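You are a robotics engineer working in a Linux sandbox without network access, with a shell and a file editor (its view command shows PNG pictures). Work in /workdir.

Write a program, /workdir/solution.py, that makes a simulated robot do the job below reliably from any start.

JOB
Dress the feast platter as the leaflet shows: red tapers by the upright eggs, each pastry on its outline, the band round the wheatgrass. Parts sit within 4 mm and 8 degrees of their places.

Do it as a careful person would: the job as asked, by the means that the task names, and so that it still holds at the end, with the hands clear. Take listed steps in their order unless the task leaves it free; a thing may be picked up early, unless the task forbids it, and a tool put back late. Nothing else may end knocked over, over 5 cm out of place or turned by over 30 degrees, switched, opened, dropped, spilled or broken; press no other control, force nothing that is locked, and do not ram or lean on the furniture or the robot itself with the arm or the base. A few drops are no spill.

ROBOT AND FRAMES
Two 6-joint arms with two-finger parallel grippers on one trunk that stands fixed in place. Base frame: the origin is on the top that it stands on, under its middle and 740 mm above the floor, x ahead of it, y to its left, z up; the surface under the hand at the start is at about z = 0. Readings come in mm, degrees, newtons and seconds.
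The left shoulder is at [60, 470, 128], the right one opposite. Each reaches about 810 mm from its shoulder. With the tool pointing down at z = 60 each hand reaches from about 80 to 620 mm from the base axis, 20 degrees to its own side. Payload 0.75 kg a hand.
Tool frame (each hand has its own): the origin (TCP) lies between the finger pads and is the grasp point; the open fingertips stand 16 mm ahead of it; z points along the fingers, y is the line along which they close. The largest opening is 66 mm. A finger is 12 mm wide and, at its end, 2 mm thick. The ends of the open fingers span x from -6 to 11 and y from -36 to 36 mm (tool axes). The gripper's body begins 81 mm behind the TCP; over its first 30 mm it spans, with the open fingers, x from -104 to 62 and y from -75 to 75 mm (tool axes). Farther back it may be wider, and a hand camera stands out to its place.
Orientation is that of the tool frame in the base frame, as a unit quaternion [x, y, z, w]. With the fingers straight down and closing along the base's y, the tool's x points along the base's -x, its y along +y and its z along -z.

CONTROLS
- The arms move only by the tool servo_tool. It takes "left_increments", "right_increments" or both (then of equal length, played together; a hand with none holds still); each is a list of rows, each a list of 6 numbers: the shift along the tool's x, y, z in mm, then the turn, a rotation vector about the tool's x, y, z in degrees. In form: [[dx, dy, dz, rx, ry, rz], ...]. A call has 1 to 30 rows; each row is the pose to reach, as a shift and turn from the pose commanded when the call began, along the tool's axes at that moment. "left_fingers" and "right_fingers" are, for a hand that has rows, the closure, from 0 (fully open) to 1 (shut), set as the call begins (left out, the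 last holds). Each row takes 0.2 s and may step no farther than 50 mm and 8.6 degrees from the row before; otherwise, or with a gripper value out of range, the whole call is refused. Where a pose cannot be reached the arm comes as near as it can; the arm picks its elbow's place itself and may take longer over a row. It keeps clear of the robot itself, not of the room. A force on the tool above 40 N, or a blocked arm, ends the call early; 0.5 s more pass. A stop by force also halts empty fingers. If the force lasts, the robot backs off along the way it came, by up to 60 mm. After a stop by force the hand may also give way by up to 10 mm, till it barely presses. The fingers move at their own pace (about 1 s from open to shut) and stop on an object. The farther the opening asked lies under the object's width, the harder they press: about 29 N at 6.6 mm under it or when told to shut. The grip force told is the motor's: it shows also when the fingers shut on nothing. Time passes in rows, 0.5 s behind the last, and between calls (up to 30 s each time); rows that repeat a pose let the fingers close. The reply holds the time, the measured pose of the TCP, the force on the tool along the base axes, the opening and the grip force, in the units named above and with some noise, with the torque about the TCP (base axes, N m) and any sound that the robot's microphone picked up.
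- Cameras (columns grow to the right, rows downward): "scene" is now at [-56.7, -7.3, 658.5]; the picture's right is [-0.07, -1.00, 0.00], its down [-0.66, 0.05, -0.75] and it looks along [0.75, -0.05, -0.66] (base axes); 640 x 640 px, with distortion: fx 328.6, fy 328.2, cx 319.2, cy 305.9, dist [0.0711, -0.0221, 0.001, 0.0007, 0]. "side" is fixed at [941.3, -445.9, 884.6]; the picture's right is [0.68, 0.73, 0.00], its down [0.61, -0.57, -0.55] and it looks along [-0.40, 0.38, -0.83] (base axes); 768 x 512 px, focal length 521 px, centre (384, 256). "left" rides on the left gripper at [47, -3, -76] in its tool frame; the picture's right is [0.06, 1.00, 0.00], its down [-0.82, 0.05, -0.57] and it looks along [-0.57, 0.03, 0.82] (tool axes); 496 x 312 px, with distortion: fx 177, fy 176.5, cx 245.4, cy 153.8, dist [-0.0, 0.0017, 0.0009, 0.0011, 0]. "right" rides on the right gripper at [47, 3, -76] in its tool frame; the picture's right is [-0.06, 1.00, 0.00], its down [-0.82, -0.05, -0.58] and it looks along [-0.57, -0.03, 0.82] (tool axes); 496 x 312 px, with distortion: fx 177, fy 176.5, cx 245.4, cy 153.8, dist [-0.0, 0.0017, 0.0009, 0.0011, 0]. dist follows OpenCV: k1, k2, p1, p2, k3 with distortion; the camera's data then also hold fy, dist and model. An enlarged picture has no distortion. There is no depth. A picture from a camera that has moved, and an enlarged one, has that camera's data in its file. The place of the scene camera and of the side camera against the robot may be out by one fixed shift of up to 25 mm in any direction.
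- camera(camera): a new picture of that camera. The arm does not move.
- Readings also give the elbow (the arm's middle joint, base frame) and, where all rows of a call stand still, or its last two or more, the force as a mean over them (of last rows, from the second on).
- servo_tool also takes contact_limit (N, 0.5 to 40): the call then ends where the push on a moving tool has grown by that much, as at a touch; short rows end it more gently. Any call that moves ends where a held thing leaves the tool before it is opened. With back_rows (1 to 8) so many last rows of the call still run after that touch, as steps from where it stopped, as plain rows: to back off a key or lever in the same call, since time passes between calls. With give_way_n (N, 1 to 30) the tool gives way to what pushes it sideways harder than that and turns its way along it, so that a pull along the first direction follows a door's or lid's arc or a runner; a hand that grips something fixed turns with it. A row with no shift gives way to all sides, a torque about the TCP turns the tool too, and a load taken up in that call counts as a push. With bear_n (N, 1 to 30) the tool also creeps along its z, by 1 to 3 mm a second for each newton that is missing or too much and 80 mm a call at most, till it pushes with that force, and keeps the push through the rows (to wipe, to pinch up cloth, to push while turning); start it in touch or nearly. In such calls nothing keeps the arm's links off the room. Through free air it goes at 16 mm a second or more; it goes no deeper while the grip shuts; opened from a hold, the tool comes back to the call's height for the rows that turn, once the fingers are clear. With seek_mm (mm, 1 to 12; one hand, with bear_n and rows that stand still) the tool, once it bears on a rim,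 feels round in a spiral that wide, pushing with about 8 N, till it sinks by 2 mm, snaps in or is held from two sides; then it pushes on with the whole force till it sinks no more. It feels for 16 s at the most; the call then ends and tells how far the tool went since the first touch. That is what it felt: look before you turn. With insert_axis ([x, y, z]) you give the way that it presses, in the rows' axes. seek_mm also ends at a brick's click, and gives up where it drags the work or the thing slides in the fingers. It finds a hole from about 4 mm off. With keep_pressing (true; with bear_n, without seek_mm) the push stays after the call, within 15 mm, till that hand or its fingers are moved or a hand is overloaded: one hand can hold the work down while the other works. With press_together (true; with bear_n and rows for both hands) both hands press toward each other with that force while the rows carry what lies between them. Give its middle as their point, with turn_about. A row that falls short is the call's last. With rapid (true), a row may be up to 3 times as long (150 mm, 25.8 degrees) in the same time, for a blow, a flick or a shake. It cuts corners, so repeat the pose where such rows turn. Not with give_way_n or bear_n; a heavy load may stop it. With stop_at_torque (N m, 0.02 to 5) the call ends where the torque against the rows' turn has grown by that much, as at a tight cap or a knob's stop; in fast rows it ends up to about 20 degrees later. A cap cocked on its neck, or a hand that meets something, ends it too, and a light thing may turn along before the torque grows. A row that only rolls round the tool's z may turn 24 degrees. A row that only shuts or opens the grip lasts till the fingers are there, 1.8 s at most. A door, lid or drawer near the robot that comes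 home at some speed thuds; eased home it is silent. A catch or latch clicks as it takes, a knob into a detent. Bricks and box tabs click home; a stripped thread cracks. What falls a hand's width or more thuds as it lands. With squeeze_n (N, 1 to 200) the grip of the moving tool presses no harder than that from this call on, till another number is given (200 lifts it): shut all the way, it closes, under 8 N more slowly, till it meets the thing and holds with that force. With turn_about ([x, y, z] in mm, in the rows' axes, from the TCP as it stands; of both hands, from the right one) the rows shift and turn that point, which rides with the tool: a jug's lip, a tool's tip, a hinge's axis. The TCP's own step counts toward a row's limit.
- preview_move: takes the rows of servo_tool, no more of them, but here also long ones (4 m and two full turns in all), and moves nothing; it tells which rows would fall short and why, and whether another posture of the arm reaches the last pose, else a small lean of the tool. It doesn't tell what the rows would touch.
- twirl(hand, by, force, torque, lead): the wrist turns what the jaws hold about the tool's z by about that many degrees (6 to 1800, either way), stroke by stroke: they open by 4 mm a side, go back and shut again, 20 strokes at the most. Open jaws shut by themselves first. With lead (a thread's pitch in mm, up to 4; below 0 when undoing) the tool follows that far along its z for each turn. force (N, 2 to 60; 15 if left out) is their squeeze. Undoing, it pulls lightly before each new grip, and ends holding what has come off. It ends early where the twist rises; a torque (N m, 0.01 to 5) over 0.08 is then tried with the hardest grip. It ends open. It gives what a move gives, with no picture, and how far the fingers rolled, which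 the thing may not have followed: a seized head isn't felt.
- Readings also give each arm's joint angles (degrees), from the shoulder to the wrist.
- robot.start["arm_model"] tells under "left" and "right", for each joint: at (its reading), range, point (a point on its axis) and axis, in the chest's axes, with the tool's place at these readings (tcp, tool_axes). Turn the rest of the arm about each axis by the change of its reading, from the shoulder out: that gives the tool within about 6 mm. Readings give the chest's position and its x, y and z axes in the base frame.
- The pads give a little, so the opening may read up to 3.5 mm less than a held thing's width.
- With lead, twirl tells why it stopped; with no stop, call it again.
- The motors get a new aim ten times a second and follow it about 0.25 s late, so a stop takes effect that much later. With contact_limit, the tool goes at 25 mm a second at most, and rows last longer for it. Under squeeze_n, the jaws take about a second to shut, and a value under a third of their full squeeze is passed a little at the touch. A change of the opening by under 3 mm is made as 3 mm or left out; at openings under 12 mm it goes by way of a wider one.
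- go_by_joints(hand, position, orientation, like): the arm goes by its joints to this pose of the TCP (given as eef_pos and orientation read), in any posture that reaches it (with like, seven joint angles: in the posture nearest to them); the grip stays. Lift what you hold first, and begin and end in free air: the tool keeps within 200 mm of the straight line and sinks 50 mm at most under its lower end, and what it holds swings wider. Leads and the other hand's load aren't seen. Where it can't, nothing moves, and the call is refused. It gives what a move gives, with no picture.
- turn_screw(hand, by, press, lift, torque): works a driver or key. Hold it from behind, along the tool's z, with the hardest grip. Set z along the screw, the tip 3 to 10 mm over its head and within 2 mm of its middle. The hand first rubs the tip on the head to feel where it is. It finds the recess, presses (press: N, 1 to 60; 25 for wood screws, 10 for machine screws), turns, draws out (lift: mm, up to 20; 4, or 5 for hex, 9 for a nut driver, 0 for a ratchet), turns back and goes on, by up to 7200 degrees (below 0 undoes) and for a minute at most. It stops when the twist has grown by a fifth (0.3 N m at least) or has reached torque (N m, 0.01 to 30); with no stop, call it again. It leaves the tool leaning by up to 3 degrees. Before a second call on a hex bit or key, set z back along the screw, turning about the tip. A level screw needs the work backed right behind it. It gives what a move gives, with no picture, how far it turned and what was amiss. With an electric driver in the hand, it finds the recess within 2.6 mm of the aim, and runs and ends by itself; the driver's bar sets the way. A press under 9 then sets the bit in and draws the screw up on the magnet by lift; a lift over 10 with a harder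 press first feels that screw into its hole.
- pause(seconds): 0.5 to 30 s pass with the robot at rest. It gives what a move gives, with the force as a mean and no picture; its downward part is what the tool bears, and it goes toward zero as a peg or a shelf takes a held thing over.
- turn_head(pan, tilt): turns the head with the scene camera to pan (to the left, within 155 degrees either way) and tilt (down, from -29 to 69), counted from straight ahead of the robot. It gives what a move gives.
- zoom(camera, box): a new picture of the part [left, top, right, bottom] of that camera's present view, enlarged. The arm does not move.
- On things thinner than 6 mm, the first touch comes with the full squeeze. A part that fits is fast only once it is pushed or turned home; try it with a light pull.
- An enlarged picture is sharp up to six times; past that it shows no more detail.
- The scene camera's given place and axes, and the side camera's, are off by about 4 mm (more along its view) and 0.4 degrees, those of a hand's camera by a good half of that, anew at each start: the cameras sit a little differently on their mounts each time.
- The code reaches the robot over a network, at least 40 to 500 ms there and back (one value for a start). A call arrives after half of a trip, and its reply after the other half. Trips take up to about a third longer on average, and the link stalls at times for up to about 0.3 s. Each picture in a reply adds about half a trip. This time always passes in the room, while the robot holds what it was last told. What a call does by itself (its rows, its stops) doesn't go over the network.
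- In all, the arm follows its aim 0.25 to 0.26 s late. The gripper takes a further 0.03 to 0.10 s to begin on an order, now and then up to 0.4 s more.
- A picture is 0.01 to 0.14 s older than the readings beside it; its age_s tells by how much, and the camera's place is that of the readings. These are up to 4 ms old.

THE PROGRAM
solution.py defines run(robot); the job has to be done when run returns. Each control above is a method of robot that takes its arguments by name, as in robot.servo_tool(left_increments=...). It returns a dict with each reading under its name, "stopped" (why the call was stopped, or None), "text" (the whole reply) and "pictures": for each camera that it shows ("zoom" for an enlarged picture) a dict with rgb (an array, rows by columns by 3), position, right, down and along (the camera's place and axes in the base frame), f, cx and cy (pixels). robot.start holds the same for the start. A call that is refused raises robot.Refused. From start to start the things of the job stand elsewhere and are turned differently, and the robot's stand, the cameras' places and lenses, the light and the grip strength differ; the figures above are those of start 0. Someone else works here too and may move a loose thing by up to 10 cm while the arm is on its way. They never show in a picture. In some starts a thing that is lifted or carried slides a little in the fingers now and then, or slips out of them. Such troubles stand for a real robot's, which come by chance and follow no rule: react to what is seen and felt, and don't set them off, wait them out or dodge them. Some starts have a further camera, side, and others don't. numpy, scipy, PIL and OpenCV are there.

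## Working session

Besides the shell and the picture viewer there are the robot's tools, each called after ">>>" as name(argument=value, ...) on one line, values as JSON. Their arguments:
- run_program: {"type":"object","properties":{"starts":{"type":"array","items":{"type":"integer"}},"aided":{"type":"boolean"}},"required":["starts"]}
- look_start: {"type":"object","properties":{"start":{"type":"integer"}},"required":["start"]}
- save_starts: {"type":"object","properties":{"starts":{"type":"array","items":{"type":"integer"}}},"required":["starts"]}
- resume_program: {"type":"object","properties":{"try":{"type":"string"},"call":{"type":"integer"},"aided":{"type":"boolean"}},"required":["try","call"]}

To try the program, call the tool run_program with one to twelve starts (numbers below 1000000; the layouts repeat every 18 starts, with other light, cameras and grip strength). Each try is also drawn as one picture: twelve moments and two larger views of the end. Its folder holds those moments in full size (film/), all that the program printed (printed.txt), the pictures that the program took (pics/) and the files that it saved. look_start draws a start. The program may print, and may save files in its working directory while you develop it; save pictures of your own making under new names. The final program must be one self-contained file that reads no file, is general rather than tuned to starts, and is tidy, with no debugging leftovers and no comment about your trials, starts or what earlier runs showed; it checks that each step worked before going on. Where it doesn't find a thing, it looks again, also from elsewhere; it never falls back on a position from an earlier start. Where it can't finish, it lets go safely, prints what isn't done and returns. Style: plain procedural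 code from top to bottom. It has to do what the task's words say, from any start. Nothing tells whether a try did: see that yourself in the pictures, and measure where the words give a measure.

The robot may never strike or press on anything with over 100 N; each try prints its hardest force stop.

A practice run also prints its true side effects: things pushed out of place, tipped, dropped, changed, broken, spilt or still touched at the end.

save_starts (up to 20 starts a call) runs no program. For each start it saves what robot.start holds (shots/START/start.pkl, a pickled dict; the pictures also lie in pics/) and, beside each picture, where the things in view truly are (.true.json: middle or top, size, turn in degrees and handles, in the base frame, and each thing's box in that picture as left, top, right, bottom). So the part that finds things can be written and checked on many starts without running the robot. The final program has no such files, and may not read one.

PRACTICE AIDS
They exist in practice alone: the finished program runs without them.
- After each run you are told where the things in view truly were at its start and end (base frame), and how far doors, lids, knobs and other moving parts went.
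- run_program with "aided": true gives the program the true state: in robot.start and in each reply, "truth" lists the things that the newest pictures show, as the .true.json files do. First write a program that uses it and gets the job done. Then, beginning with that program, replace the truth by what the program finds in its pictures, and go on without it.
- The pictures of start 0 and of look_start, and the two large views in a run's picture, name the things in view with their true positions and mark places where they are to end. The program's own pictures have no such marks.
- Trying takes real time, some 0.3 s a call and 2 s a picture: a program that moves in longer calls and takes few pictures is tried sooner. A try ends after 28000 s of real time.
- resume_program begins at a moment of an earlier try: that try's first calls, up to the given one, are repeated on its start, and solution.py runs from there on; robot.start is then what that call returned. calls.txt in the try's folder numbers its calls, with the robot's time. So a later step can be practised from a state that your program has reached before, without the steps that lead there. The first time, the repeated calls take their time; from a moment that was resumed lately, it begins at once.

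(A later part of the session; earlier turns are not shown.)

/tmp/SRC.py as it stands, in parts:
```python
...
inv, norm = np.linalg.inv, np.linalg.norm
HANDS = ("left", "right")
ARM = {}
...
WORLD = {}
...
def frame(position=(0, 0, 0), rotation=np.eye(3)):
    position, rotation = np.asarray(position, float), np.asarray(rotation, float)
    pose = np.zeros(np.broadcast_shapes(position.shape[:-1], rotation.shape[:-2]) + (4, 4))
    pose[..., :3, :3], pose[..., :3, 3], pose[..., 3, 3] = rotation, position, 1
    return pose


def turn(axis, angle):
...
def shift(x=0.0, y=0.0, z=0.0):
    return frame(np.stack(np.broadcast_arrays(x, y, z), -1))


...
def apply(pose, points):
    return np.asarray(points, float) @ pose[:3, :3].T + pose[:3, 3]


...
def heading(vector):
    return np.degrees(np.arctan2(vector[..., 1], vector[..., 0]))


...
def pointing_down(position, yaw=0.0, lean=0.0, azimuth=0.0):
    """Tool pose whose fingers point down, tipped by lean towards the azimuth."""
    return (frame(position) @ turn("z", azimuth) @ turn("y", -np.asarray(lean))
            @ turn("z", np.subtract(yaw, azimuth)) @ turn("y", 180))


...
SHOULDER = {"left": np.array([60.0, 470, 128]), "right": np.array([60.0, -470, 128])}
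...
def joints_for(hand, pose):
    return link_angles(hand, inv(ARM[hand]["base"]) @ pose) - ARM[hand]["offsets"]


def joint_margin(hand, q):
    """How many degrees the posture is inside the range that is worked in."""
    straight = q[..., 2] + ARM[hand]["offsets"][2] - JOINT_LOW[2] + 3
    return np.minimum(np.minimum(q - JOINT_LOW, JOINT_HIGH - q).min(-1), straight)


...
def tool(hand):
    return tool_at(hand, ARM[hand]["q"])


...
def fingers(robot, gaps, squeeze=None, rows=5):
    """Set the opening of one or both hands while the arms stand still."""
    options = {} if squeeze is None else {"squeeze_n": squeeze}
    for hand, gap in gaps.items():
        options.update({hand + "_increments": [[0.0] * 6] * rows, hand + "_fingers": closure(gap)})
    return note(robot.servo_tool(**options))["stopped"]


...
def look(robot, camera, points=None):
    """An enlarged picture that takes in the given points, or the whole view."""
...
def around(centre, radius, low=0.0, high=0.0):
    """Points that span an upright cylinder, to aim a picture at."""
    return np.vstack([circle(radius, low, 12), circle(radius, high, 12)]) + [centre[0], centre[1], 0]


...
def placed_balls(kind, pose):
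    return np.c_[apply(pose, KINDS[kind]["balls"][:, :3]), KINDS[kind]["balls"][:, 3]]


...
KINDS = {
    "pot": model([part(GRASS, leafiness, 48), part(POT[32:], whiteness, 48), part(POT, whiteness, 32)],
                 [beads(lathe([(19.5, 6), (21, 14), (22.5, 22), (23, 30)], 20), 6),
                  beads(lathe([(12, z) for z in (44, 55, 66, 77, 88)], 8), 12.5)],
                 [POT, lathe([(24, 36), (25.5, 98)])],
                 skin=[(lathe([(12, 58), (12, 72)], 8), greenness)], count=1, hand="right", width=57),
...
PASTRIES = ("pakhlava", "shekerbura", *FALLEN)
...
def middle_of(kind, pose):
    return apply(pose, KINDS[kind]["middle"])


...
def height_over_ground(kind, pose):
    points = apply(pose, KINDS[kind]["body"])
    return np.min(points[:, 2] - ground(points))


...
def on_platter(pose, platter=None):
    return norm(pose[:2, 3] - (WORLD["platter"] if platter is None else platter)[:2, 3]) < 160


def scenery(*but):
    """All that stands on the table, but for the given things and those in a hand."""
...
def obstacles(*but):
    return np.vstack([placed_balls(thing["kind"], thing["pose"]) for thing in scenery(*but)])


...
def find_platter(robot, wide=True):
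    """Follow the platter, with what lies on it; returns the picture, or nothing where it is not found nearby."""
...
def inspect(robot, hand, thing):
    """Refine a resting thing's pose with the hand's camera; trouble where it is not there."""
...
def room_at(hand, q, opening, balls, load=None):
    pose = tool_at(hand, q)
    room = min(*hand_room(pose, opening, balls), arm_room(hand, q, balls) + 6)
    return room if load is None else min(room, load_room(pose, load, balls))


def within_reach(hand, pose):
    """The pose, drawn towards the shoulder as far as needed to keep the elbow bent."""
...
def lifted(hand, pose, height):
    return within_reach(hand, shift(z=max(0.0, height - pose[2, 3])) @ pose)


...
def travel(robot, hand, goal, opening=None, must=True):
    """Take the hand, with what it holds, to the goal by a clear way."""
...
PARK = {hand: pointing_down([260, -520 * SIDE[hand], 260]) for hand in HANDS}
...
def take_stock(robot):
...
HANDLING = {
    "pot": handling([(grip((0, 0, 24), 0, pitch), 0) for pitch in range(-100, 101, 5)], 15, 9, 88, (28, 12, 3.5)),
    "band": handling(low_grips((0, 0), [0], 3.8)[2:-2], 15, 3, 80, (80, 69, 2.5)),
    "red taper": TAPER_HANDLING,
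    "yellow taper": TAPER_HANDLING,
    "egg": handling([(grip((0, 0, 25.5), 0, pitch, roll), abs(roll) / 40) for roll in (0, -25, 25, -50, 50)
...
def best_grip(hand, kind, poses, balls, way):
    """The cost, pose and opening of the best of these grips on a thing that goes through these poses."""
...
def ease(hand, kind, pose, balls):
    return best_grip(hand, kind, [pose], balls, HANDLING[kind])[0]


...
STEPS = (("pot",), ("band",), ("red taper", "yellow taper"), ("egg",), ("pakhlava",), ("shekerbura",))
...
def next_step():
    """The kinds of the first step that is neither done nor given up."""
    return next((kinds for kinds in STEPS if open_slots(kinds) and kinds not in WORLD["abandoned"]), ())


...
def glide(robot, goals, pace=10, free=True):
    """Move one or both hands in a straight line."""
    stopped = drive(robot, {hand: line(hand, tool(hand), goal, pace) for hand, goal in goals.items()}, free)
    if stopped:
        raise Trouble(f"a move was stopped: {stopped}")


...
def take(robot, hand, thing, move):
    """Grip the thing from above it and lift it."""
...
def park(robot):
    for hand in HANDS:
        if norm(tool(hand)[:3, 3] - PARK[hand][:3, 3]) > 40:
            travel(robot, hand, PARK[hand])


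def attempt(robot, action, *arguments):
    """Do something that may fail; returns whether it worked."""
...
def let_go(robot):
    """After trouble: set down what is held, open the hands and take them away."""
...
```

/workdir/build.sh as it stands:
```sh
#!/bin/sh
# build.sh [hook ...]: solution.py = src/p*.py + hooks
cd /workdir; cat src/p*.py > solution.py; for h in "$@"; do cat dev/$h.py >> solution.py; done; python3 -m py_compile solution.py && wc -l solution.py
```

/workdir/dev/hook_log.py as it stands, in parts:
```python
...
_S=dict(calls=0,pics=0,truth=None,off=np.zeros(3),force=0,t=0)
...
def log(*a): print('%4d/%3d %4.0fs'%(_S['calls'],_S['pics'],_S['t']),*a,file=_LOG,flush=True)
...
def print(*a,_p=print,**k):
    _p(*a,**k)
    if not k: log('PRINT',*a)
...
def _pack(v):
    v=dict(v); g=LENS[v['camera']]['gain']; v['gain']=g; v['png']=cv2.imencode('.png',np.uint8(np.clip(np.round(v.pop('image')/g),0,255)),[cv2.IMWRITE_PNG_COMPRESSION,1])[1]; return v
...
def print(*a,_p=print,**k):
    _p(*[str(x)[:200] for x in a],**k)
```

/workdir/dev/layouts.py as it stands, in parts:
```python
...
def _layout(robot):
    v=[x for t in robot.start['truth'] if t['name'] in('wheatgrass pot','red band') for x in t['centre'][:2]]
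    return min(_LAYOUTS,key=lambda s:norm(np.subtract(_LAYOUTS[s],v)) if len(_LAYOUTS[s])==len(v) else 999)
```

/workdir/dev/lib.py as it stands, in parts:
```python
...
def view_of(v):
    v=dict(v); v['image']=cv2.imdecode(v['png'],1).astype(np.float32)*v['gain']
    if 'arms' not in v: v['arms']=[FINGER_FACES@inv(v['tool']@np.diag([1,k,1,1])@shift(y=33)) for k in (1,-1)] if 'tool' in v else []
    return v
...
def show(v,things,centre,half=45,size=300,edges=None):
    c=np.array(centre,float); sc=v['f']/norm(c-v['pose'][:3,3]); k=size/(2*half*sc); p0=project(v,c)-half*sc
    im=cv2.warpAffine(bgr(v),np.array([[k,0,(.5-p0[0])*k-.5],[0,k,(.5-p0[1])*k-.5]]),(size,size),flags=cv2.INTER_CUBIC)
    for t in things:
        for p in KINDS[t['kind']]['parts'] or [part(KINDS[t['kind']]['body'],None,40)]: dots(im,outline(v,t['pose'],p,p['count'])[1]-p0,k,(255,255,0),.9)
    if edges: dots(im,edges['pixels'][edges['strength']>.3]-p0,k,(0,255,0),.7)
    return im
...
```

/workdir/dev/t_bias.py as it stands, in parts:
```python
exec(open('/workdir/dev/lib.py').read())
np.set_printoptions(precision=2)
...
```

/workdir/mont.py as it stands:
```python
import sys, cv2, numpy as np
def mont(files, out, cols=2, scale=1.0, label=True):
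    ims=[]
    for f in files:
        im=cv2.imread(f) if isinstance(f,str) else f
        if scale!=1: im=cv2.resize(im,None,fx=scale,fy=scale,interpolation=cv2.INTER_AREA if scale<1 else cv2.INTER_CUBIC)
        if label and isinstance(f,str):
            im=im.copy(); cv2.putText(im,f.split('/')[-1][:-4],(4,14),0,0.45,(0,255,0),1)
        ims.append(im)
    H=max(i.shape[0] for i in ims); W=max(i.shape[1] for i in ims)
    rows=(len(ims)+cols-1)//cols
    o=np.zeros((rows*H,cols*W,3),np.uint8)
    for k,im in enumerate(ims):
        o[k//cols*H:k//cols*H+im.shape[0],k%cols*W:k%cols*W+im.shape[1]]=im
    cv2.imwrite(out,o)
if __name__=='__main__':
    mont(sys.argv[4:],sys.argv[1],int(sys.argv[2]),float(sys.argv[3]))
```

```bash
cd /workdir && cat > dev/hook_perch.py <<'EOF'

_CASES=[]
def _views(robot,hand,place):
    outward,views=heading(place-SHOULDER[hand]),[]
    for ahead,aside in ((20,0),(20,-130),(20,130)):
        above=within_reach(hand,shift(*place[:2],140)@turn("z",outward)@pointing_down([ahead,aside,0]))
        if travel(robot,hand,above,66,must=False): views.append(look(robot,hand,around(place,85,0,50)))
    travel(robot,hand,PARK[hand])
    find_platter(robot)
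    return views+[look(robot,'scene',around(place,85,0,50))]
def _spot(rng,hand,thing,what):
    props=[t for t in scenery(thing) if t['kind'] in what]
    for _ in range(300):
        p=props[rng.integers(len(props))]; b=placed_balls(p['kind'],p['pose']); b=b[rng.integers(len(b))]
        xy=b[:2]+rng.uniform(-1,1,2)*(8 if 'taper' in thing['kind'] else 20)
        if not 300<norm(xy-SHOULDER[hand][:2])<600 or xy[0]>WORLD['edge']-90: continue
        load=placed_balls(thing['kind'],thing['in_hand']); balls=obstacles(); T=tool(hand)
        T=frame(T[:3,3])@turn('z',heading(xy-SHOULDER[hand][:2])-heading(T[:2,3]-SHOULDER[hand][:2]))@frame(-T[:3,3])@T
        m=middle_of(thing['kind'],T@thing['in_hand']); T=shift(xy[0]-m[0],xy[1]-m[1],10-T[2,3])@T
        while T[2,3]<200 and room_at(hand,joints_for(hand,T),ARM[hand]['gap']+8,balls,load)<9: T=shift(z=2)@T
        low=apply(T@thing['in_hand'],KINDS[thing['kind']]['body'])[:,2].min()
        if joint_margin(hand,joints_for(hand,T))>0 and low<(45 if thing['kind']=='egg' else 125 if thing['kind']=='band' else 75): return shift(z=rng.uniform(0,50)*(thing['kind']=='band'))@T
def _drop(robot,rng,kind,what):
    hand=KINDS[kind]['hand']
    c=[t for t in WORLD['things'] if t['kind']==kind and not t.get('used') and not on_platter(t['pose'])]
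    if not c: return
    thing=min(c,key=lambda t:ease(hand,kind,t['pose'],obstacles(t))); thing['used']=True
    above=shift(z=HANDLING[kind]['rise'])
    for n in range(2):
        cost,hold,opening=best_grip(hand,kind,[thing['pose']],obstacles(thing),HANDLING[kind])
        if hold is None: return
        move=dict(take=thing['pose']@hold,opening=opening)
        travel(robot,hand,above@move['take'],opening)
        if not n: inspect(robot,hand,thing)
    take(robot,hand,thing,move)
    T=_spot(rng,hand,thing,what)
    if T is not None: travel(robot,hand,T)
    thing['pose']=tool(hand)@thing['in_hand']; place=middle_of(kind,thing['pose'])
    fingers(robot,{hand:min(66,ARM[hand]['gap']+8)},rows=4); ARM[hand]['held']=None
    log('DROP',kind,place)
    glide(robot,{hand:lifted(hand,tool(hand),max(140,tool(hand)[2,3]+20))})
    thing['pose']=shift(z=12-height_over_ground(kind,thing['pose']))@thing['pose']
    views=_views(robot,hand,place); thing['dropped']=len(_CASES)
    bare=lambda t:{k:v for k,v in t.items() if k not in('view','edges')}
    _CASES.append(1)
    pickle.dump(dict(kind=kind,place=place,hand=hand,views=[_pack(v) for v in views],truth=_S['truth'],off=_S['off'],n=len(_CASES)-1,ARM={h:dict(ARM[h]) for h in HANDS},WORLD=dict(WORLD,things=[bare(t) for t in WORLD['things']])),open('case%02d.pkl'%(len(_CASES)-1),'wb'))
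def _run(robot):
    take_stock(robot); L=_layout(robot); rng=np.random.default_rng(L)
    if not any(attempt(robot,prepare) for _ in range(2)): return
    P=('ring','platter','socket','egg'); B=('pakhlava','shekerbura')
    def D(kind,what):
        if not attempt(robot,_drop,rng,kind,what): let_go(robot)
    def W(steps):
        WORLD['abandoned']=[s for k,s in enumerate(STEPS) if k not in steps]
        for _ in range(14):
            if not next_step(): break
            if not attempt(robot,work): let_go(robot)
        park(robot)
    if L%2:
        W((0,) if L%4==1 else ())
        D('band',('ring','socket','pot') if L%8!=1 else ('pot',))
        D('red taper',('ring','socket')); D('yellow taper',('cup','platter')); D('egg',('platter','socket'))
        if L%4==3: D('pot',('socket','ring'))
        for k,w in (('pakhlava',B),('shekerbura',P),('pakhlava',P),('shekerbura',B),('pakhlava',P),('pakhlava',('platter',)),('shekerbura',('platter',))): D(k,w)
    else:
        W((3,))
        for n in range(3):
            for k,w in (('pakhlava',('egg',)),('shekerbura',P),('pakhlava',('ring','platter'))): D(k,w)
            if n==0: D('band',('socket','platter'))
            if n<2 and not attempt(robot,turn_platter,-85): let_go(robot)
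            park(robot)
EOF
./build.sh hook_log layouts hook_perch
```

```text
2416 solution.py
```

>>> run_program(starts=[0,1,3,4,5,7,8,9,12,14], aided=true)

```text
start 0: the program ran to its end; ended at 1189 s after 579 calls; force stops 0; side effects: none; picture: runs/032_start0/film.png
truly, at the start (base frame, mm): copper feast platter middle [522.0, -47.0, 13.0], turned 89.0 degrees; wheatgrass pot middle [493.0, -388.0, 59.0], turned -92.0 degrees; red band middle [529.0, -301.0, 19.0], turned 31.0 degrees; red taper middle [385.0, -435.0, 55.0], turned 90.0 degrees; red taper middle [385.0, -285.0, 55.0], turned 90.0 degrees; red taper middle [438.0, -360.0, 55.0], turned 90.0 degrees; yellow taper middle [385.0, -360.0, 55.0], turned 90.0 degrees; yellow taper middle [438.0, -435.0, 55.0], turned 90.0 degrees; yellow taper middle [438.0, -285.0, 55.0], turned 90.0 degrees; feast egg middle [664.0, -440.0, 27.0], turned 16.0 degrees; feast egg middle [697.0, -354.0, 19.0], turned -104.0 degrees; feast egg middle [665.0, -264.0, 27.0], turned -50.0 degrees; saffron pakhlava middle [393.0, 205.0, 24.0], turned -179.0 degrees; saffron pakhlava middle [392.0, 280.0, 24.0], turned -179.0 degrees; saffron pakhlava middle [390.0, 355.0, 24.0], turned -179.0 degrees; saffron pakhlava middle [490.0, 207.0, 24.0], turned -179.0 degrees
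truly, at the end (base frame, mm): copper feast platter middle [503.0, -61.0, 13.0], turned 22.0 degrees; wheatgrass pot middle [493.0, -388.0, 59.0], turned -92.0 degrees; red band middle [536.0, -17.0, 18.0], turned -105.0 degrees; red taper middle [385.0, -435.0, 55.0], turned 90.0 degrees; red taper middle [385.0, -285.0, 55.0], turned 90.0 degrees; red taper middle [438.0, -360.0, 55.0], turned 90.0 degrees; yellow taper middle [385.0, -360.0, 55.0], turned 90.0 degrees; yellow taper middle [438.0, -435.0, 55.0], turned 90.0 degrees; yellow taper middle [438.0, -285.0, 55.0], turned 90.0 degrees; feast egg middle [457.0, 52.0, 32.0], turned -38.0 degrees; feast egg middle [429.0, -158.0, 32.0], turned -38.0 degrees; feast egg middle [624.0, -77.0, 34.0], turned -103.0 degrees; saffron pakhlava middle [602.0, 26.0, 22.0], turned 130.0 degrees; saffron pakhlava middle [407.0, 44.0, 25.0], turned 81.0 degrees; saffron pakhlava middle [441.0, 144.0, 17.0], turned -168.0 degrees; saffron pakhlava middle [414.0, 112.0, 23.0], turned 130.0 degrees
Trouble: the platter did not turn

start 1: the program ran to its end; ended at 688 s after 339 calls; force stops 0; side effects: none; picture: runs/032_start1/film.png
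truly, at the start (base frame, mm): copper feast platter middle [520.0, -40.0, 13.0], turned 90.0 degrees; wheatgrass pot middle [507.0, -395.0, 59.0], turned -149.0 degrees; red band middle [515.0, -305.0, 19.0], turned 90.0 degrees; red taper middle [385.0, -435.0, 55.0], turned 90.0 degrees; red taper middle [385.0, -285.0, 55.0], turned 90.0 degrees; red taper middle [438.0, -360.0, 55.0], turned 90.0 degrees; yellow taper middle [385.0, -360.0, 55.0], turned 90.0 degrees; yellow taper middle [438.0, -435.0, 55.0], turned 90.0 degrees; yellow taper middle [438.0, -285.0, 55.0], turned 90.0 degrees; feast egg middle [634.0, -404.0, 37.0], turned -102.0 degrees; feast egg middle [692.0, -333.0, 27.0], turned -103.0 degrees; feast egg middle [669.0, -252.0, 27.0], turned 141.0 degrees; saffron pakhlava middle [386.0, 201.0, 24.0], turned 179.0 degrees; saffron pakhlava middle [387.0, 276.0, 24.0], turned 179.0 degrees; saffron pakhlava middle [388.0, 351.0, 24.0], turned 179.0 degrees; saffron pakhlava middle [483.0, 200.0, 24.0], turned 179.0 degrees
truly, at the end (base frame, mm): copper feast platter middle [520.0, -40.0, 13.0], turned 90.0 degrees; wheatgrass pot middle [520.0, -40.0, 54.0], turned 156.0 degrees; red band middle [514.0, -304.0, 19.0], turned 90.0 degrees; red taper middle [385.0, -435.0, 55.0], turned 90.0 degrees; red taper middle [385.0, -285.0, 55.0], turned 90.0 degrees; red taper middle [460.0, -77.0, 11.0], turned -93.0 degrees; yellow taper middle [385.0, -360.0, 55.0], turned 90.0 degrees; yellow taper middle [438.0, -435.0, 55.0], turned 90.0 degrees; yellow taper middle [574.0, -341.0, 35.0], turned 25.0 degrees; feast egg middle [570.0, -186.0, 39.0], turned -93.0 degrees; feast egg middle [692.0, -333.0, 27.0], turned -103.0 degrees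; feast egg middle [669.0, -252.0, 27.0], turned 141.0 degrees; saffron pakhlava middle [502.0, 107.0, 25.0], turned 174.0 degrees; saffron pakhlava middle [371.0, -10.0, 57.0], turned 155.0 degrees; saffron pakhlava middle [514.0, 309.0, 27.0], turned -147.0 degrees; saffron pakhlava middle [434.0, 133.0, 17.0], turned -159.0 degrees

start 3: the program ran to its end; ended at 723 s after 320 calls; force stops 0; side effects: none; picture: runs/032_start3/film.png
truly, at the start (base frame, mm): copper feast platter middle [522.0, -41.0, 13.0], turned 90.0 degrees; wheatgrass pot middle [545.0, -390.0, 59.0], turned 134.0 degrees; red band middle [536.0, -304.0, 19.0], turned 90.0 degrees; red taper middle [405.0, -433.0, 55.0], turned 90.0 degrees; red taper middle [406.0, -283.0, 55.0], turned 90.0 degrees; red taper middle [458.0, -358.0, 55.0], turned 90.0 degrees; yellow taper middle [405.0, -358.0, 55.0], turned 90.0 degrees; yellow taper middle [458.0, -433.0, 55.0], turned 90.0 degrees; yellow taper middle [459.0, -283.0, 55.0], turned 90.0 degrees; feast egg middle [686.0, -414.0, 27.0], turned -1.0 degrees; feast egg middle [620.0, -360.0, 39.0], turned 90.0 degrees; feast egg middle [621.0, -282.0, 39.0], turned 90.0 degrees; saffron pakhlava middle [406.0, 176.0, 24.0], turned -29.0 degrees; saffron pakhlava middle [386.0, 283.0, 24.0], turned 178.0 degrees; saffron pakhlava middle [389.0, 358.0, 24.0], turned 178.0 degrees; saffron pakhlava middle [502.0, 185.0, 24.0], turned 92.0 degrees
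truly, at the end (base frame, mm): copper feast platter middle [522.0, -41.0, 13.0], turned 90.0 degrees; wheatgrass pot middle [405.0, -40.0, 74.0], turned 173.0 degrees; red band middle [447.0, -6.0, 22.0], turned 121.0 degrees; red taper middle [405.0, -433.0, 55.0], turned 90.0 degrees; red taper middle [406.0, -283.0, 55.0], turned 90.0 degrees; red taper middle [533.0, -51.0, 19.0], turned 140.0 degrees; yellow taper middle [405.0, -358.0, 55.0], turned 90.0 degrees; yellow taper middle [458.0, -434.0, 55.0], turned 90.0 degrees; yellow taper middle [671.0, -434.0, 14.0], turned 32.0 degrees; feast egg middle [686.0, -414.0, 27.0], turned -1.0 degrees; feast egg middle [480.0, -146.0, 24.0], turned 167.0 degrees; feast egg middle [621.0, -282.0, 40.0], turned 90.0 degrees; saffron pakhlava middle [405.0, 175.0, 24.0], turned -28.0 degrees; saffron pakhlava middle [387.0, 283.0, 24.0], turned 178.0 degrees; saffron pakhlava middle [440.0, 296.0, 24.0], turned 174.0 degrees; saffron pakhlava middle [502.0, 185.0, 24.0], turned 93.0 degrees
Trouble: the pakhlava slipped out
Trouble: a move was stopped: stopped in row 4 (left hand): the held thing left the tool; the commanded pose is now the measured one
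Trouble: the left hand did not get to its place

start 4: the program ran to its end; ended at 916 s after 421 calls; force stops 0; side effects: none; picture: runs/032_start4/film.png
truly, at the start (base frame, mm): copper feast platter middle [520.0, -40.0, 13.0], turned 90.0 degrees; wheatgrass pot middle [523.0, -438.0, 59.0], turned -168.0 degrees; red band middle [523.0, -267.0, 19.0], turned -53.0 degrees; red taper middle [385.0, -435.0, 55.0], turned 90.0 degrees; red taper middle [385.0, -285.0, 55.0], turned 90.0 degrees; red taper middle [438.0, -360.0, 55.0], turned 90.0 degrees; yellow taper middle [385.0, -360.0, 55.0], turned 90.0 degrees; yellow taper middle [438.0, -435.0, 55.0], turned 90.0 degrees; yellow taper middle [438.0, -285.0, 55.0], turned 90.0 degrees; feast egg middle [683.0, -382.0, 27.0], turned -21.0 degrees; feast egg middle [556.0, -354.0, 37.0], turned -93.0 degrees; feast egg middle [674.0, -296.0, 27.0], turned 137.0 degrees; saffron pakhlava middle [386.0, 262.0, 24.0], turned 29.0 degrees; saffron pakhlava middle [694.0, 187.0, 14.0], turned -155.0 degrees; saffron pakhlava middle [400.0, 355.0, 24.0], turned 180.0 degrees; saffron pakhlava middle [497.0, 205.0, 24.0], turned 180.0 degrees
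truly, at the end (base frame, mm): copper feast platter middle [522.0, -41.0, 13.0], turned 31.0 degrees; wheatgrass pot middle [523.0, -438.0, 59.0], turned -168.0 degrees; red band middle [565.0, 12.0, 14.0], turned 163.0 degrees; red taper middle [385.0, -435.0, 55.0], turned 90.0 degrees; red taper middle [385.0, -285.0, 55.0], turned 90.0 degrees; red taper middle [438.0, -360.0, 55.0], turned 90.0 degrees; yellow taper middle [385.0, -360.0, 55.0], turned 90.0 degrees; yellow taper middle [438.0, -435.0, 55.0], turned 90.0 degrees; yellow taper middle [438.0, -285.0, 55.0], turned 90.0 degrees; feast egg middle [464.0, -148.0, 32.0], turned -59.0 degrees; feast egg middle [459.0, 63.0, 34.0], turned -111.0 degrees; feast egg middle [644.0, -38.0, 34.0], turned 70.0 degrees; saffron pakhlava middle [419.0, 61.0, 22.0], turned 70.0 degrees; saffron pakhlava middle [503.0, 41.0, 22.0], turned -113.0 degrees; saffron pakhlava middle [645.0, -152.0, 31.0], turned -13.0 degrees; saffron pakhlava middle [411.0, 194.0, 24.0], turned 179.0 degrees
Trouble: the pakhlava is not as it seemed
Trouble: the shekerbura is not in the hand

start 5: the program ran to its end; ended at 648 s after 341 calls; force stops 0; side effects: feast taper4 on the floor; picture: runs/032_start5/film.png
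truly, at the start (base frame, mm): copper feast platter middle [501.0, -34.0, 13.0], turned 90.0 degrees; wheatgrass pot middle [500.0, -441.0, 59.0], turned 25.0 degrees; red band middle [530.0, -309.0, 19.0], turned -33.0 degrees; red taper middle [385.0, -435.0, 55.0], turned 90.0 degrees; red taper middle [385.0, -285.0, 55.0], turned 90.0 degrees; red taper middle [438.0, -360.0, 55.0], turned 90.0 degrees; yellow taper middle [385.0, -360.0, 55.0], turned 90.0 degrees; yellow taper middle [438.0, -435.0, 55.0], turned 90.0 degrees; yellow taper middle [438.0, -285.0, 55.0], turned 90.0 degrees; feast egg middle [600.0, -438.0, 39.0], turned 90.0 degrees; feast egg middle [712.0, -367.0, 19.0], turned 94.0 degrees; feast egg middle [642.0, -259.0, 37.0], turned 127.0 degrees; saffron pakhlava middle [400.0, 205.0, 24.0], turned 180.0 degrees; saffron pakhlava middle [400.0, 280.0, 24.0], turned 180.0 degrees; saffron pakhlava middle [491.0, 356.0, 24.0], turned -104.0 degrees; saffron pakhlava middle [494.0, 180.0, 24.0], turned -163.0 degrees
truly, at the end (base frame, mm): copper feast platter middle [501.0, -34.0, 13.0], turned 90.0 degrees; wheatgrass pot middle [501.0, -34.0, 54.0], turned -27.0 degrees; red band middle [429.0, -23.0, 14.0], turned -3.0 degrees; red taper middle [304.0, -67.0, 6.0], turned -15.0 degrees; red taper middle [385.0, -285.0, 55.0], turned 90.0 degrees; red taper middle [438.0, -360.0, 55.0], turned 90.0 degrees; yellow taper middle [385.0, -360.0, 55.0], turned 90.0 degrees; yellow taper middle [284.0, -641.0, -734.0], turned 41.0 degrees; yellow taper middle [438.0, -285.0, 55.0], turned 90.0 degrees; feast egg middle [406.0, -85.0, 24.0], turned 71.0 degrees; feast egg middle [712.0, -367.0, 19.0], turned 94.0 degrees; feast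 egg middle [642.0, -259.0, 37.0], turned 127.0 degrees; saffron pakhlava middle [369.0, 38.0, 28.0], turned 161.0 degrees; saffron pakhlava middle [482.0, 334.0, 24.0], turned -179.0 degrees; saffron pakhlava middle [546.0, 206.0, 27.0], turned -119.0 degrees; saffron pakhlava middle [443.0, 46.0, 19.0], turned 176.0 degrees
Trouble: the pakhlava is not as it seemed
Trouble: the shekerbura slipped out

start 7: the program ran to its end; ended at 678 s after 332 calls; force stops 0; side effects: feast band on the floor; picture: runs/032_start7/film.png
truly, at the start (base frame, mm): copper feast platter middle [475.0, 15.0, 13.0], turned 93.0 degrees; wheatgrass pot middle [465.0, -365.0, 59.0], turned 90.0 degrees; red band middle [451.0, -227.0, 19.0], turned -61.0 degrees; red taper middle [335.0, -385.0, 55.0], turned 90.0 degrees; red taper middle [335.0, -235.0, 55.0], turned 90.0 degrees; red taper middle [388.0, -310.0, 55.0], turned 90.0 degrees; yellow taper middle [335.0, -310.0, 55.0], turned 90.0 degrees; yellow taper middle [388.0, -385.0, 55.0], turned 90.0 degrees; yellow taper middle [388.0, -235.0, 55.0], turned 90.0 degrees; feast egg middle [636.0, -354.0, 27.0], turned -178.0 degrees; feast egg middle [550.0, -310.0, 40.0], turned 90.0 degrees; feast egg middle [645.0, -211.0, 19.0], turned 53.0 degrees; saffron pakhlava middle [341.0, 243.0, 24.0], turned -7.0 degrees; saffron pakhlava middle [405.0, 323.0, 24.0], turned 162.0 degrees; saffron pakhlava middle [367.0, 413.0, 24.0], turned -70.0 degrees; saffron pakhlava middle [447.0, 255.0, 24.0], turned 180.0 degrees
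truly, at the end (base frame, mm): copper feast platter middle [475.0, 15.0, 13.0], turned 93.0 degrees; wheatgrass pot middle [287.0, 15.0, 51.0], turned 90.0 degrees; red band middle [-213.0, -1483.0, -711.0], turned -127.0 degrees; red taper middle [335.0, -385.0, 55.0], turned 90.0 degrees; red taper middle [334.0, -235.0, 55.0], turned 90.0 degrees; red taper middle [445.0, -42.0, 50.0], turned 105.0 degrees; yellow taper middle [335.0, -310.0, 55.0], turned 90.0 degrees; yellow taper middle [388.0, -385.0, 55.0], turned 90.0 degrees; yellow taper middle [546.0, -269.0, 16.0], turned 58.0 degrees; feast egg middle [636.0, -354.0, 27.0], turned -178.0 degrees; feast egg middle [453.0, -149.0, 44.0], turned 113.0 degrees; feast egg middle [645.0, -211.0, 19.0], turned 53.0 degrees; saffron pakhlava middle [471.0, 66.0, 19.0], turned -54.0 degrees; saffron pakhlava middle [384.0, 135.0, 27.0], turned 135.0 degrees; saffron pakhlava middle [366.0, 413.0, 24.0], turned -72.0 degrees; saffron pakhlava middle [411.0, 415.0, 24.0], turned -151.0 degrees

start 8: the program ran to its end; ended at 907 s after 433 calls; force stops 0; side effects: none; picture: runs/032_start8/film.png
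truly, at the start (base frame, mm): copper feast platter middle [520.0, -40.0, 13.0], turned 90.0 degrees; wheatgrass pot middle [494.0, -447.0, 59.0], turned 72.0 degrees; red band middle [529.0, -293.0, 19.0], turned 126.0 degrees; red taper middle [385.0, -435.0, 55.0], turned 90.0 degrees; red taper middle [385.0, -285.0, 55.0], turned 90.0 degrees; red taper middle [438.0, -360.0, 55.0], turned 90.0 degrees; yellow taper middle [385.0, -360.0, 55.0], turned 90.0 degrees; yellow taper middle [438.0, -435.0, 55.0], turned 90.0 degrees; yellow taper middle [438.0, -285.0, 55.0], turned 90.0 degrees; feast egg middle [564.0, -413.0, 37.0], turned 82.0 degrees; feast egg middle [664.0, -386.0, 27.0], turned -27.0 degrees; feast egg middle [668.0, -253.0, 27.0], turned -116.0 degrees; saffron pakhlava middle [385.0, 194.0, 24.0], turned 116.0 degrees; saffron pakhlava middle [401.0, 285.0, 24.0], turned -25.0 degrees; saffron pakhlava middle [389.0, 365.0, 24.0], turned 180.0 degrees; saffron pakhlava middle [473.0, 198.0, 24.0], turned 75.0 degrees
truly, at the end (base frame, mm): copper feast platter middle [522.0, -40.0, 13.0], turned 61.0 degrees; wheatgrass pot middle [494.0, -447.0, 59.0], turned 72.0 degrees; red band middle [515.0, 49.0, 23.0], turned 25.0 degrees; red taper middle [385.0, -435.0, 55.0], turned 90.0 degrees; red taper middle [385.0, -285.0, 55.0], turned 90.0 degrees; red taper middle [438.0, -360.0, 55.0], turned 90.0 degrees; yellow taper middle [385.0, -360.0, 55.0], turned 90.0 degrees; yellow taper middle [438.0, -435.0, 55.0], turned 90.0 degrees; yellow taper middle [438.0, -285.0, 55.0], turned 90.0 degrees; feast egg middle [415.0, 19.0, 32.0], turned 91.0 degrees; feast egg middle [525.0, -162.0, 32.0], turned -29.0 degrees; feast egg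 middle [627.0, 24.0, 34.0], turned -142.0 degrees; saffron pakhlava middle [357.0, 44.0, 17.0], turned 82.0 degrees; saffron pakhlava middle [449.0, 44.0, 22.0], turned -28.0 degrees; saffron pakhlava middle [660.0, -29.0, 22.0], turned 43.0 degrees; saffron pakhlava middle [636.0, 61.0, 30.0], turned -43.0 degrees
Trouble: a hand did not get to the platter's rim

start 9: the program ran to its end; ended at 579 s after 306 calls; force stops 0; side effects: none; picture: runs/032_start9/film.png
truly, at the start (base frame, mm): copper feast platter middle [508.0, -43.0, 13.0], turned 90.0 degrees; wheatgrass pot middle [507.0, -386.0, 59.0], turned 4.0 degrees; red band middle [545.0, -270.0, 19.0], turned -74.0 degrees; red taper middle [385.0, -435.0, 55.0], turned 90.0 degrees; red taper middle [385.0, -285.0, 55.0], turned 90.0 degrees; red taper middle [438.0, -360.0, 55.0], turned 90.0 degrees; yellow taper middle [385.0, -360.0, 55.0], turned 90.0 degrees; yellow taper middle [438.0, -435.0, 55.0], turned 90.0 degrees; yellow taper middle [438.0, -285.0, 55.0], turned 90.0 degrees; feast egg middle [600.0, -438.0, 39.0], turned 90.0 degrees; feast egg middle [680.0, -391.0, 27.0], turned -179.0 degrees; feast egg middle [706.0, -313.0, 19.0], turned -130.0 degrees; saffron pakhlava middle [414.0, 217.0, 24.0], turned 169.0 degrees; saffron pakhlava middle [400.0, 280.0, 24.0], turned 180.0 degrees; saffron pakhlava middle [653.0, 178.0, 21.0], turned 84.0 degrees; saffron pakhlava middle [497.0, 205.0, 24.0], turned 180.0 degrees
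truly, at the end (base frame, mm): copper feast platter middle [508.0, -43.0, 13.0], turned 90.0 degrees; wheatgrass pot middle [508.0, -43.0, 54.0], turned -45.0 degrees; red band middle [546.0, -270.0, 19.0], turned -75.0 degrees; red taper middle [492.0, -160.0, 11.0], turned -161.0 degrees; red taper middle [384.0, -285.0, 55.0], turned 90.0 degrees; red taper middle [437.0, -360.0, 55.0], turned 90.0 degrees; yellow taper middle [384.0, -360.0, 55.0], turned 90.0 degrees; yellow taper middle [437.0, -435.0, 55.0], turned 90.0 degrees; yellow taper middle [642.0, -321.0, 16.0], turned -101.0 degrees; feast egg middle [412.0, 21.0, 24.0], turned -117.0 degrees; feast egg middle [680.0, -391.0, 27.0], turned -179.0 degrees; feast egg middle [706.0, -313.0, 19.0], turned -127.0 degrees; saffron pakhlava middle [374.0, 2.0, 29.0], turned 160.0 degrees; saffron pakhlava middle [400.0, 280.0, 24.0], turned 180.0 degrees; saffron pakhlava middle [653.0, 178.0, 21.0], turned 84.0 degrees; saffron pakhlava middle [344.0, 240.0, 25.0], turned 165.0 degrees
Trouble: the shekerbura is not as it seemed
Trouble: the pakhlava is not as it seemed

start 12: the program ran to its end; ended at 1002 s after 488 calls; force stops 0; side effects: none; picture: runs/032_start12/film.png
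truly, at the start (base frame, mm): copper feast platter middle [539.0, -42.0, 13.0], turned 89.0 degrees; wheatgrass pot middle [501.0, -433.0, 59.0], turned -149.0 degrees; red band middle [523.0, -271.0, 19.0], turned 23.0 degrees; red taper middle [385.0, -435.0, 55.0], turned 90.0 degrees; red taper middle [385.0, -285.0, 55.0], turned 90.0 degrees; red taper middle [438.0, -360.0, 55.0], turned 90.0 degrees; yellow taper middle [385.0, -360.0, 55.0], turned 90.0 degrees; yellow taper middle [438.0, -435.0, 55.0], turned 90.0 degrees; yellow taper middle [438.0, -285.0, 55.0], turned 90.0 degrees; feast egg middle [600.0, -438.0, 39.0], turned 90.0 degrees; feast egg middle [706.0, -403.0, 19.0], turned -88.0 degrees; feast egg middle [676.0, -328.0, 27.0], turned -145.0 degrees; saffron pakhlava middle [407.0, 189.0, 24.0], turned -94.0 degrees; saffron pakhlava middle [387.0, 287.0, 24.0], turned 178.0 degrees; saffron pakhlava middle [389.0, 362.0, 24.0], turned 178.0 degrees; saffron pakhlava middle [481.0, 209.0, 24.0], turned 178.0 degrees
truly, at the end (base frame, mm): copper feast platter middle [540.0, -47.0, 13.0], turned 142.0 degrees; wheatgrass pot middle [501.0, -433.0, 59.0], turned -149.0 degrees; red band middle [465.0, -37.0, 14.0], turned -14.0 degrees; red taper middle [385.0, -435.0, 55.0], turned 90.0 degrees; red taper middle [385.0, -285.0, 55.0], turned 90.0 degrees; red taper middle [438.0, -360.0, 55.0], turned 90.0 degrees; yellow taper middle [385.0, -360.0, 55.0], turned 90.0 degrees; yellow taper middle [438.0, -435.0, 55.0], turned 90.0 degrees; yellow taper middle [438.0, -285.0, 55.0], turned 90.0 degrees; feast egg middle [465.0, -144.0, 32.0], turned 172.0 degrees; feast egg middle [661.0, -64.0, 32.0], turned -8.0 degrees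; feast egg middle [492.0, 64.0, 33.0], turned -94.0 degrees; saffron pakhlava middle [372.0, 54.0, 17.0], turned -128.0 degrees; saffron pakhlava middle [478.0, 16.0, 22.0], turned 163.0 degrees; saffron pakhlava middle [554.0, 68.0, 22.0], turned 138.0 degrees; saffron pakhlava middle [454.0, 148.0, 14.0], turned -153.0 degrees
Trouble: a hand did not get to the platter's rim
Trouble: the platter's rim cannot be held

start 14: the program ran to its end; ended at 1041 s after 509 calls; force stops 0; side effects: none; picture: runs/032_start14/film.png
truly, at the start (base frame, mm): copper feast platter middle [520.0, -40.0, 13.0], turned 90.0 degrees; wheatgrass pot middle [678.0, -274.0, 49.0], turned -79.0 degrees; red band middle [515.0, -264.0, 19.0], turned -161.0 degrees; red taper middle [385.0, -435.0, 55.0], turned 90.0 degrees; red taper middle [385.0, -285.0, 55.0], turned 90.0 degrees; red taper middle [438.0, -360.0, 55.0], turned 90.0 degrees; yellow taper middle [385.0, -360.0, 55.0], turned 90.0 degrees; yellow taper middle [438.0, -435.0, 55.0], turned 90.0 degrees; yellow taper middle [438.0, -285.0, 55.0], turned 90.0 degrees; feast egg middle [600.0, -438.0, 39.0], turned 90.0 degrees; feast egg middle [600.0, -360.0, 39.0], turned 90.0 degrees; feast egg middle [600.0, -282.0, 39.0], turned 90.0 degrees; saffron pakhlava middle [400.0, 205.0, 24.0], turned 180.0 degrees; saffron pakhlava middle [400.0, 280.0, 24.0], turned 180.0 degrees; saffron pakhlava middle [400.0, 355.0, 24.0], turned 180.0 degrees; saffron pakhlava middle [497.0, 205.0, 24.0], turned 180.0 degrees
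truly, at the end (base frame, mm): copper feast platter middle [513.0, -60.0, 13.0], turned 31.0 degrees; wheatgrass pot middle [678.0, -274.0, 49.0], turned -79.0 degrees; red band middle [542.0, -1.0, 14.0], turned 49.0 degrees; red taper middle [384.0, -435.0, 55.0], turned 90.0 degrees; red taper middle [384.0, -285.0, 55.0], turned 90.0 degrees; red taper middle [437.0, -360.0, 55.0], turned 90.0 degrees; yellow taper middle [384.0, -360.0, 55.0], turned 90.0 degrees; yellow taper middle [437.0, -435.0, 55.0], turned 90.0 degrees; yellow taper middle [437.0, -285.0, 55.0], turned 90.0 degrees; feast egg middle [450.0, 45.0, 32.0], turned 61.0 degrees; feast egg middle [454.0, -166.0, 34.0], turned 53.0 degrees; feast egg middle [635.0, -57.0, 32.0], turned -59.0 degrees; saffron pakhlava middle [551.0, 48.0, 22.0], turned 28.0 degrees; saffron pakhlava middle [642.0, -133.0, 27.0], turned -9.0 degrees; saffron pakhlava middle [331.0, 29.0, 20.0], turned -30.0 degrees; saffron pakhlava middle [400.0, 8.0, 22.0], turned 128.0 degrees
```

```bash
cd /workdir && ls runs/032_*/case*.pkl | wc -l && cat > dev/cases.py <<'EOF'
exec(open('/workdir/dev/lib.py').read())
CASES=sorted(glob.glob('/workdir/runs/032_*/case*.pkl'))
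def cname(p): return p.split('_start')[1].replace('/case','.').replace('.pkl','')
def case(p):
    if not p.endswith('pkl'): p=[c for c in CASES if cname(c)==p][0]
    d=pickle.load(open(p,'rb')); ARM.clear(); ARM.update(d['ARM']); WORLD.clear(); WORLD.update(d['WORLD'])
    d['views']=[view_of(v) for v in d['views']]; d['name']=cname(p)
    WORLD['things']=[t for t in WORLD['things'] if t.get('dropped')!=d['n']]
    return d
def label(im,s): cv2.putText(im,s,(3,13),0,.42,(0,0,0),3); cv2.putText(im,s,(3,13),0,.42,(255,255,255),1); return im
def sheet(ims,cols,path):
    ims=ims+[ims[0]*0]*(-len(ims)%cols); cv2.imwrite(path,np.vstack([np.hstack(ims[k:k+cols]) for k in range(0,len(ims),cols)]))
EOF
cat > /tmp/a.py <<'EOF'
exec(open('/workdir/dev/cases.py').read())
ims={}
for p in CASES:
    d=case(p); k=d['kind'] if d['kind'] in PASTRIES else 'other'
    ims.setdefault(k,[]).append(label(show(d['views'][0],[],[*d['place'][:2],20],70,200),d['name']+' n%d'%len(d['views'])))
for k in ims: sheet(ims[k],8,'/tmp/%s.png'%k); print(k,len(ims[k]))
EOF
python3 /tmp/a.py
```

```text
97
pakhlava 44
shekerbura 26
other 27
```

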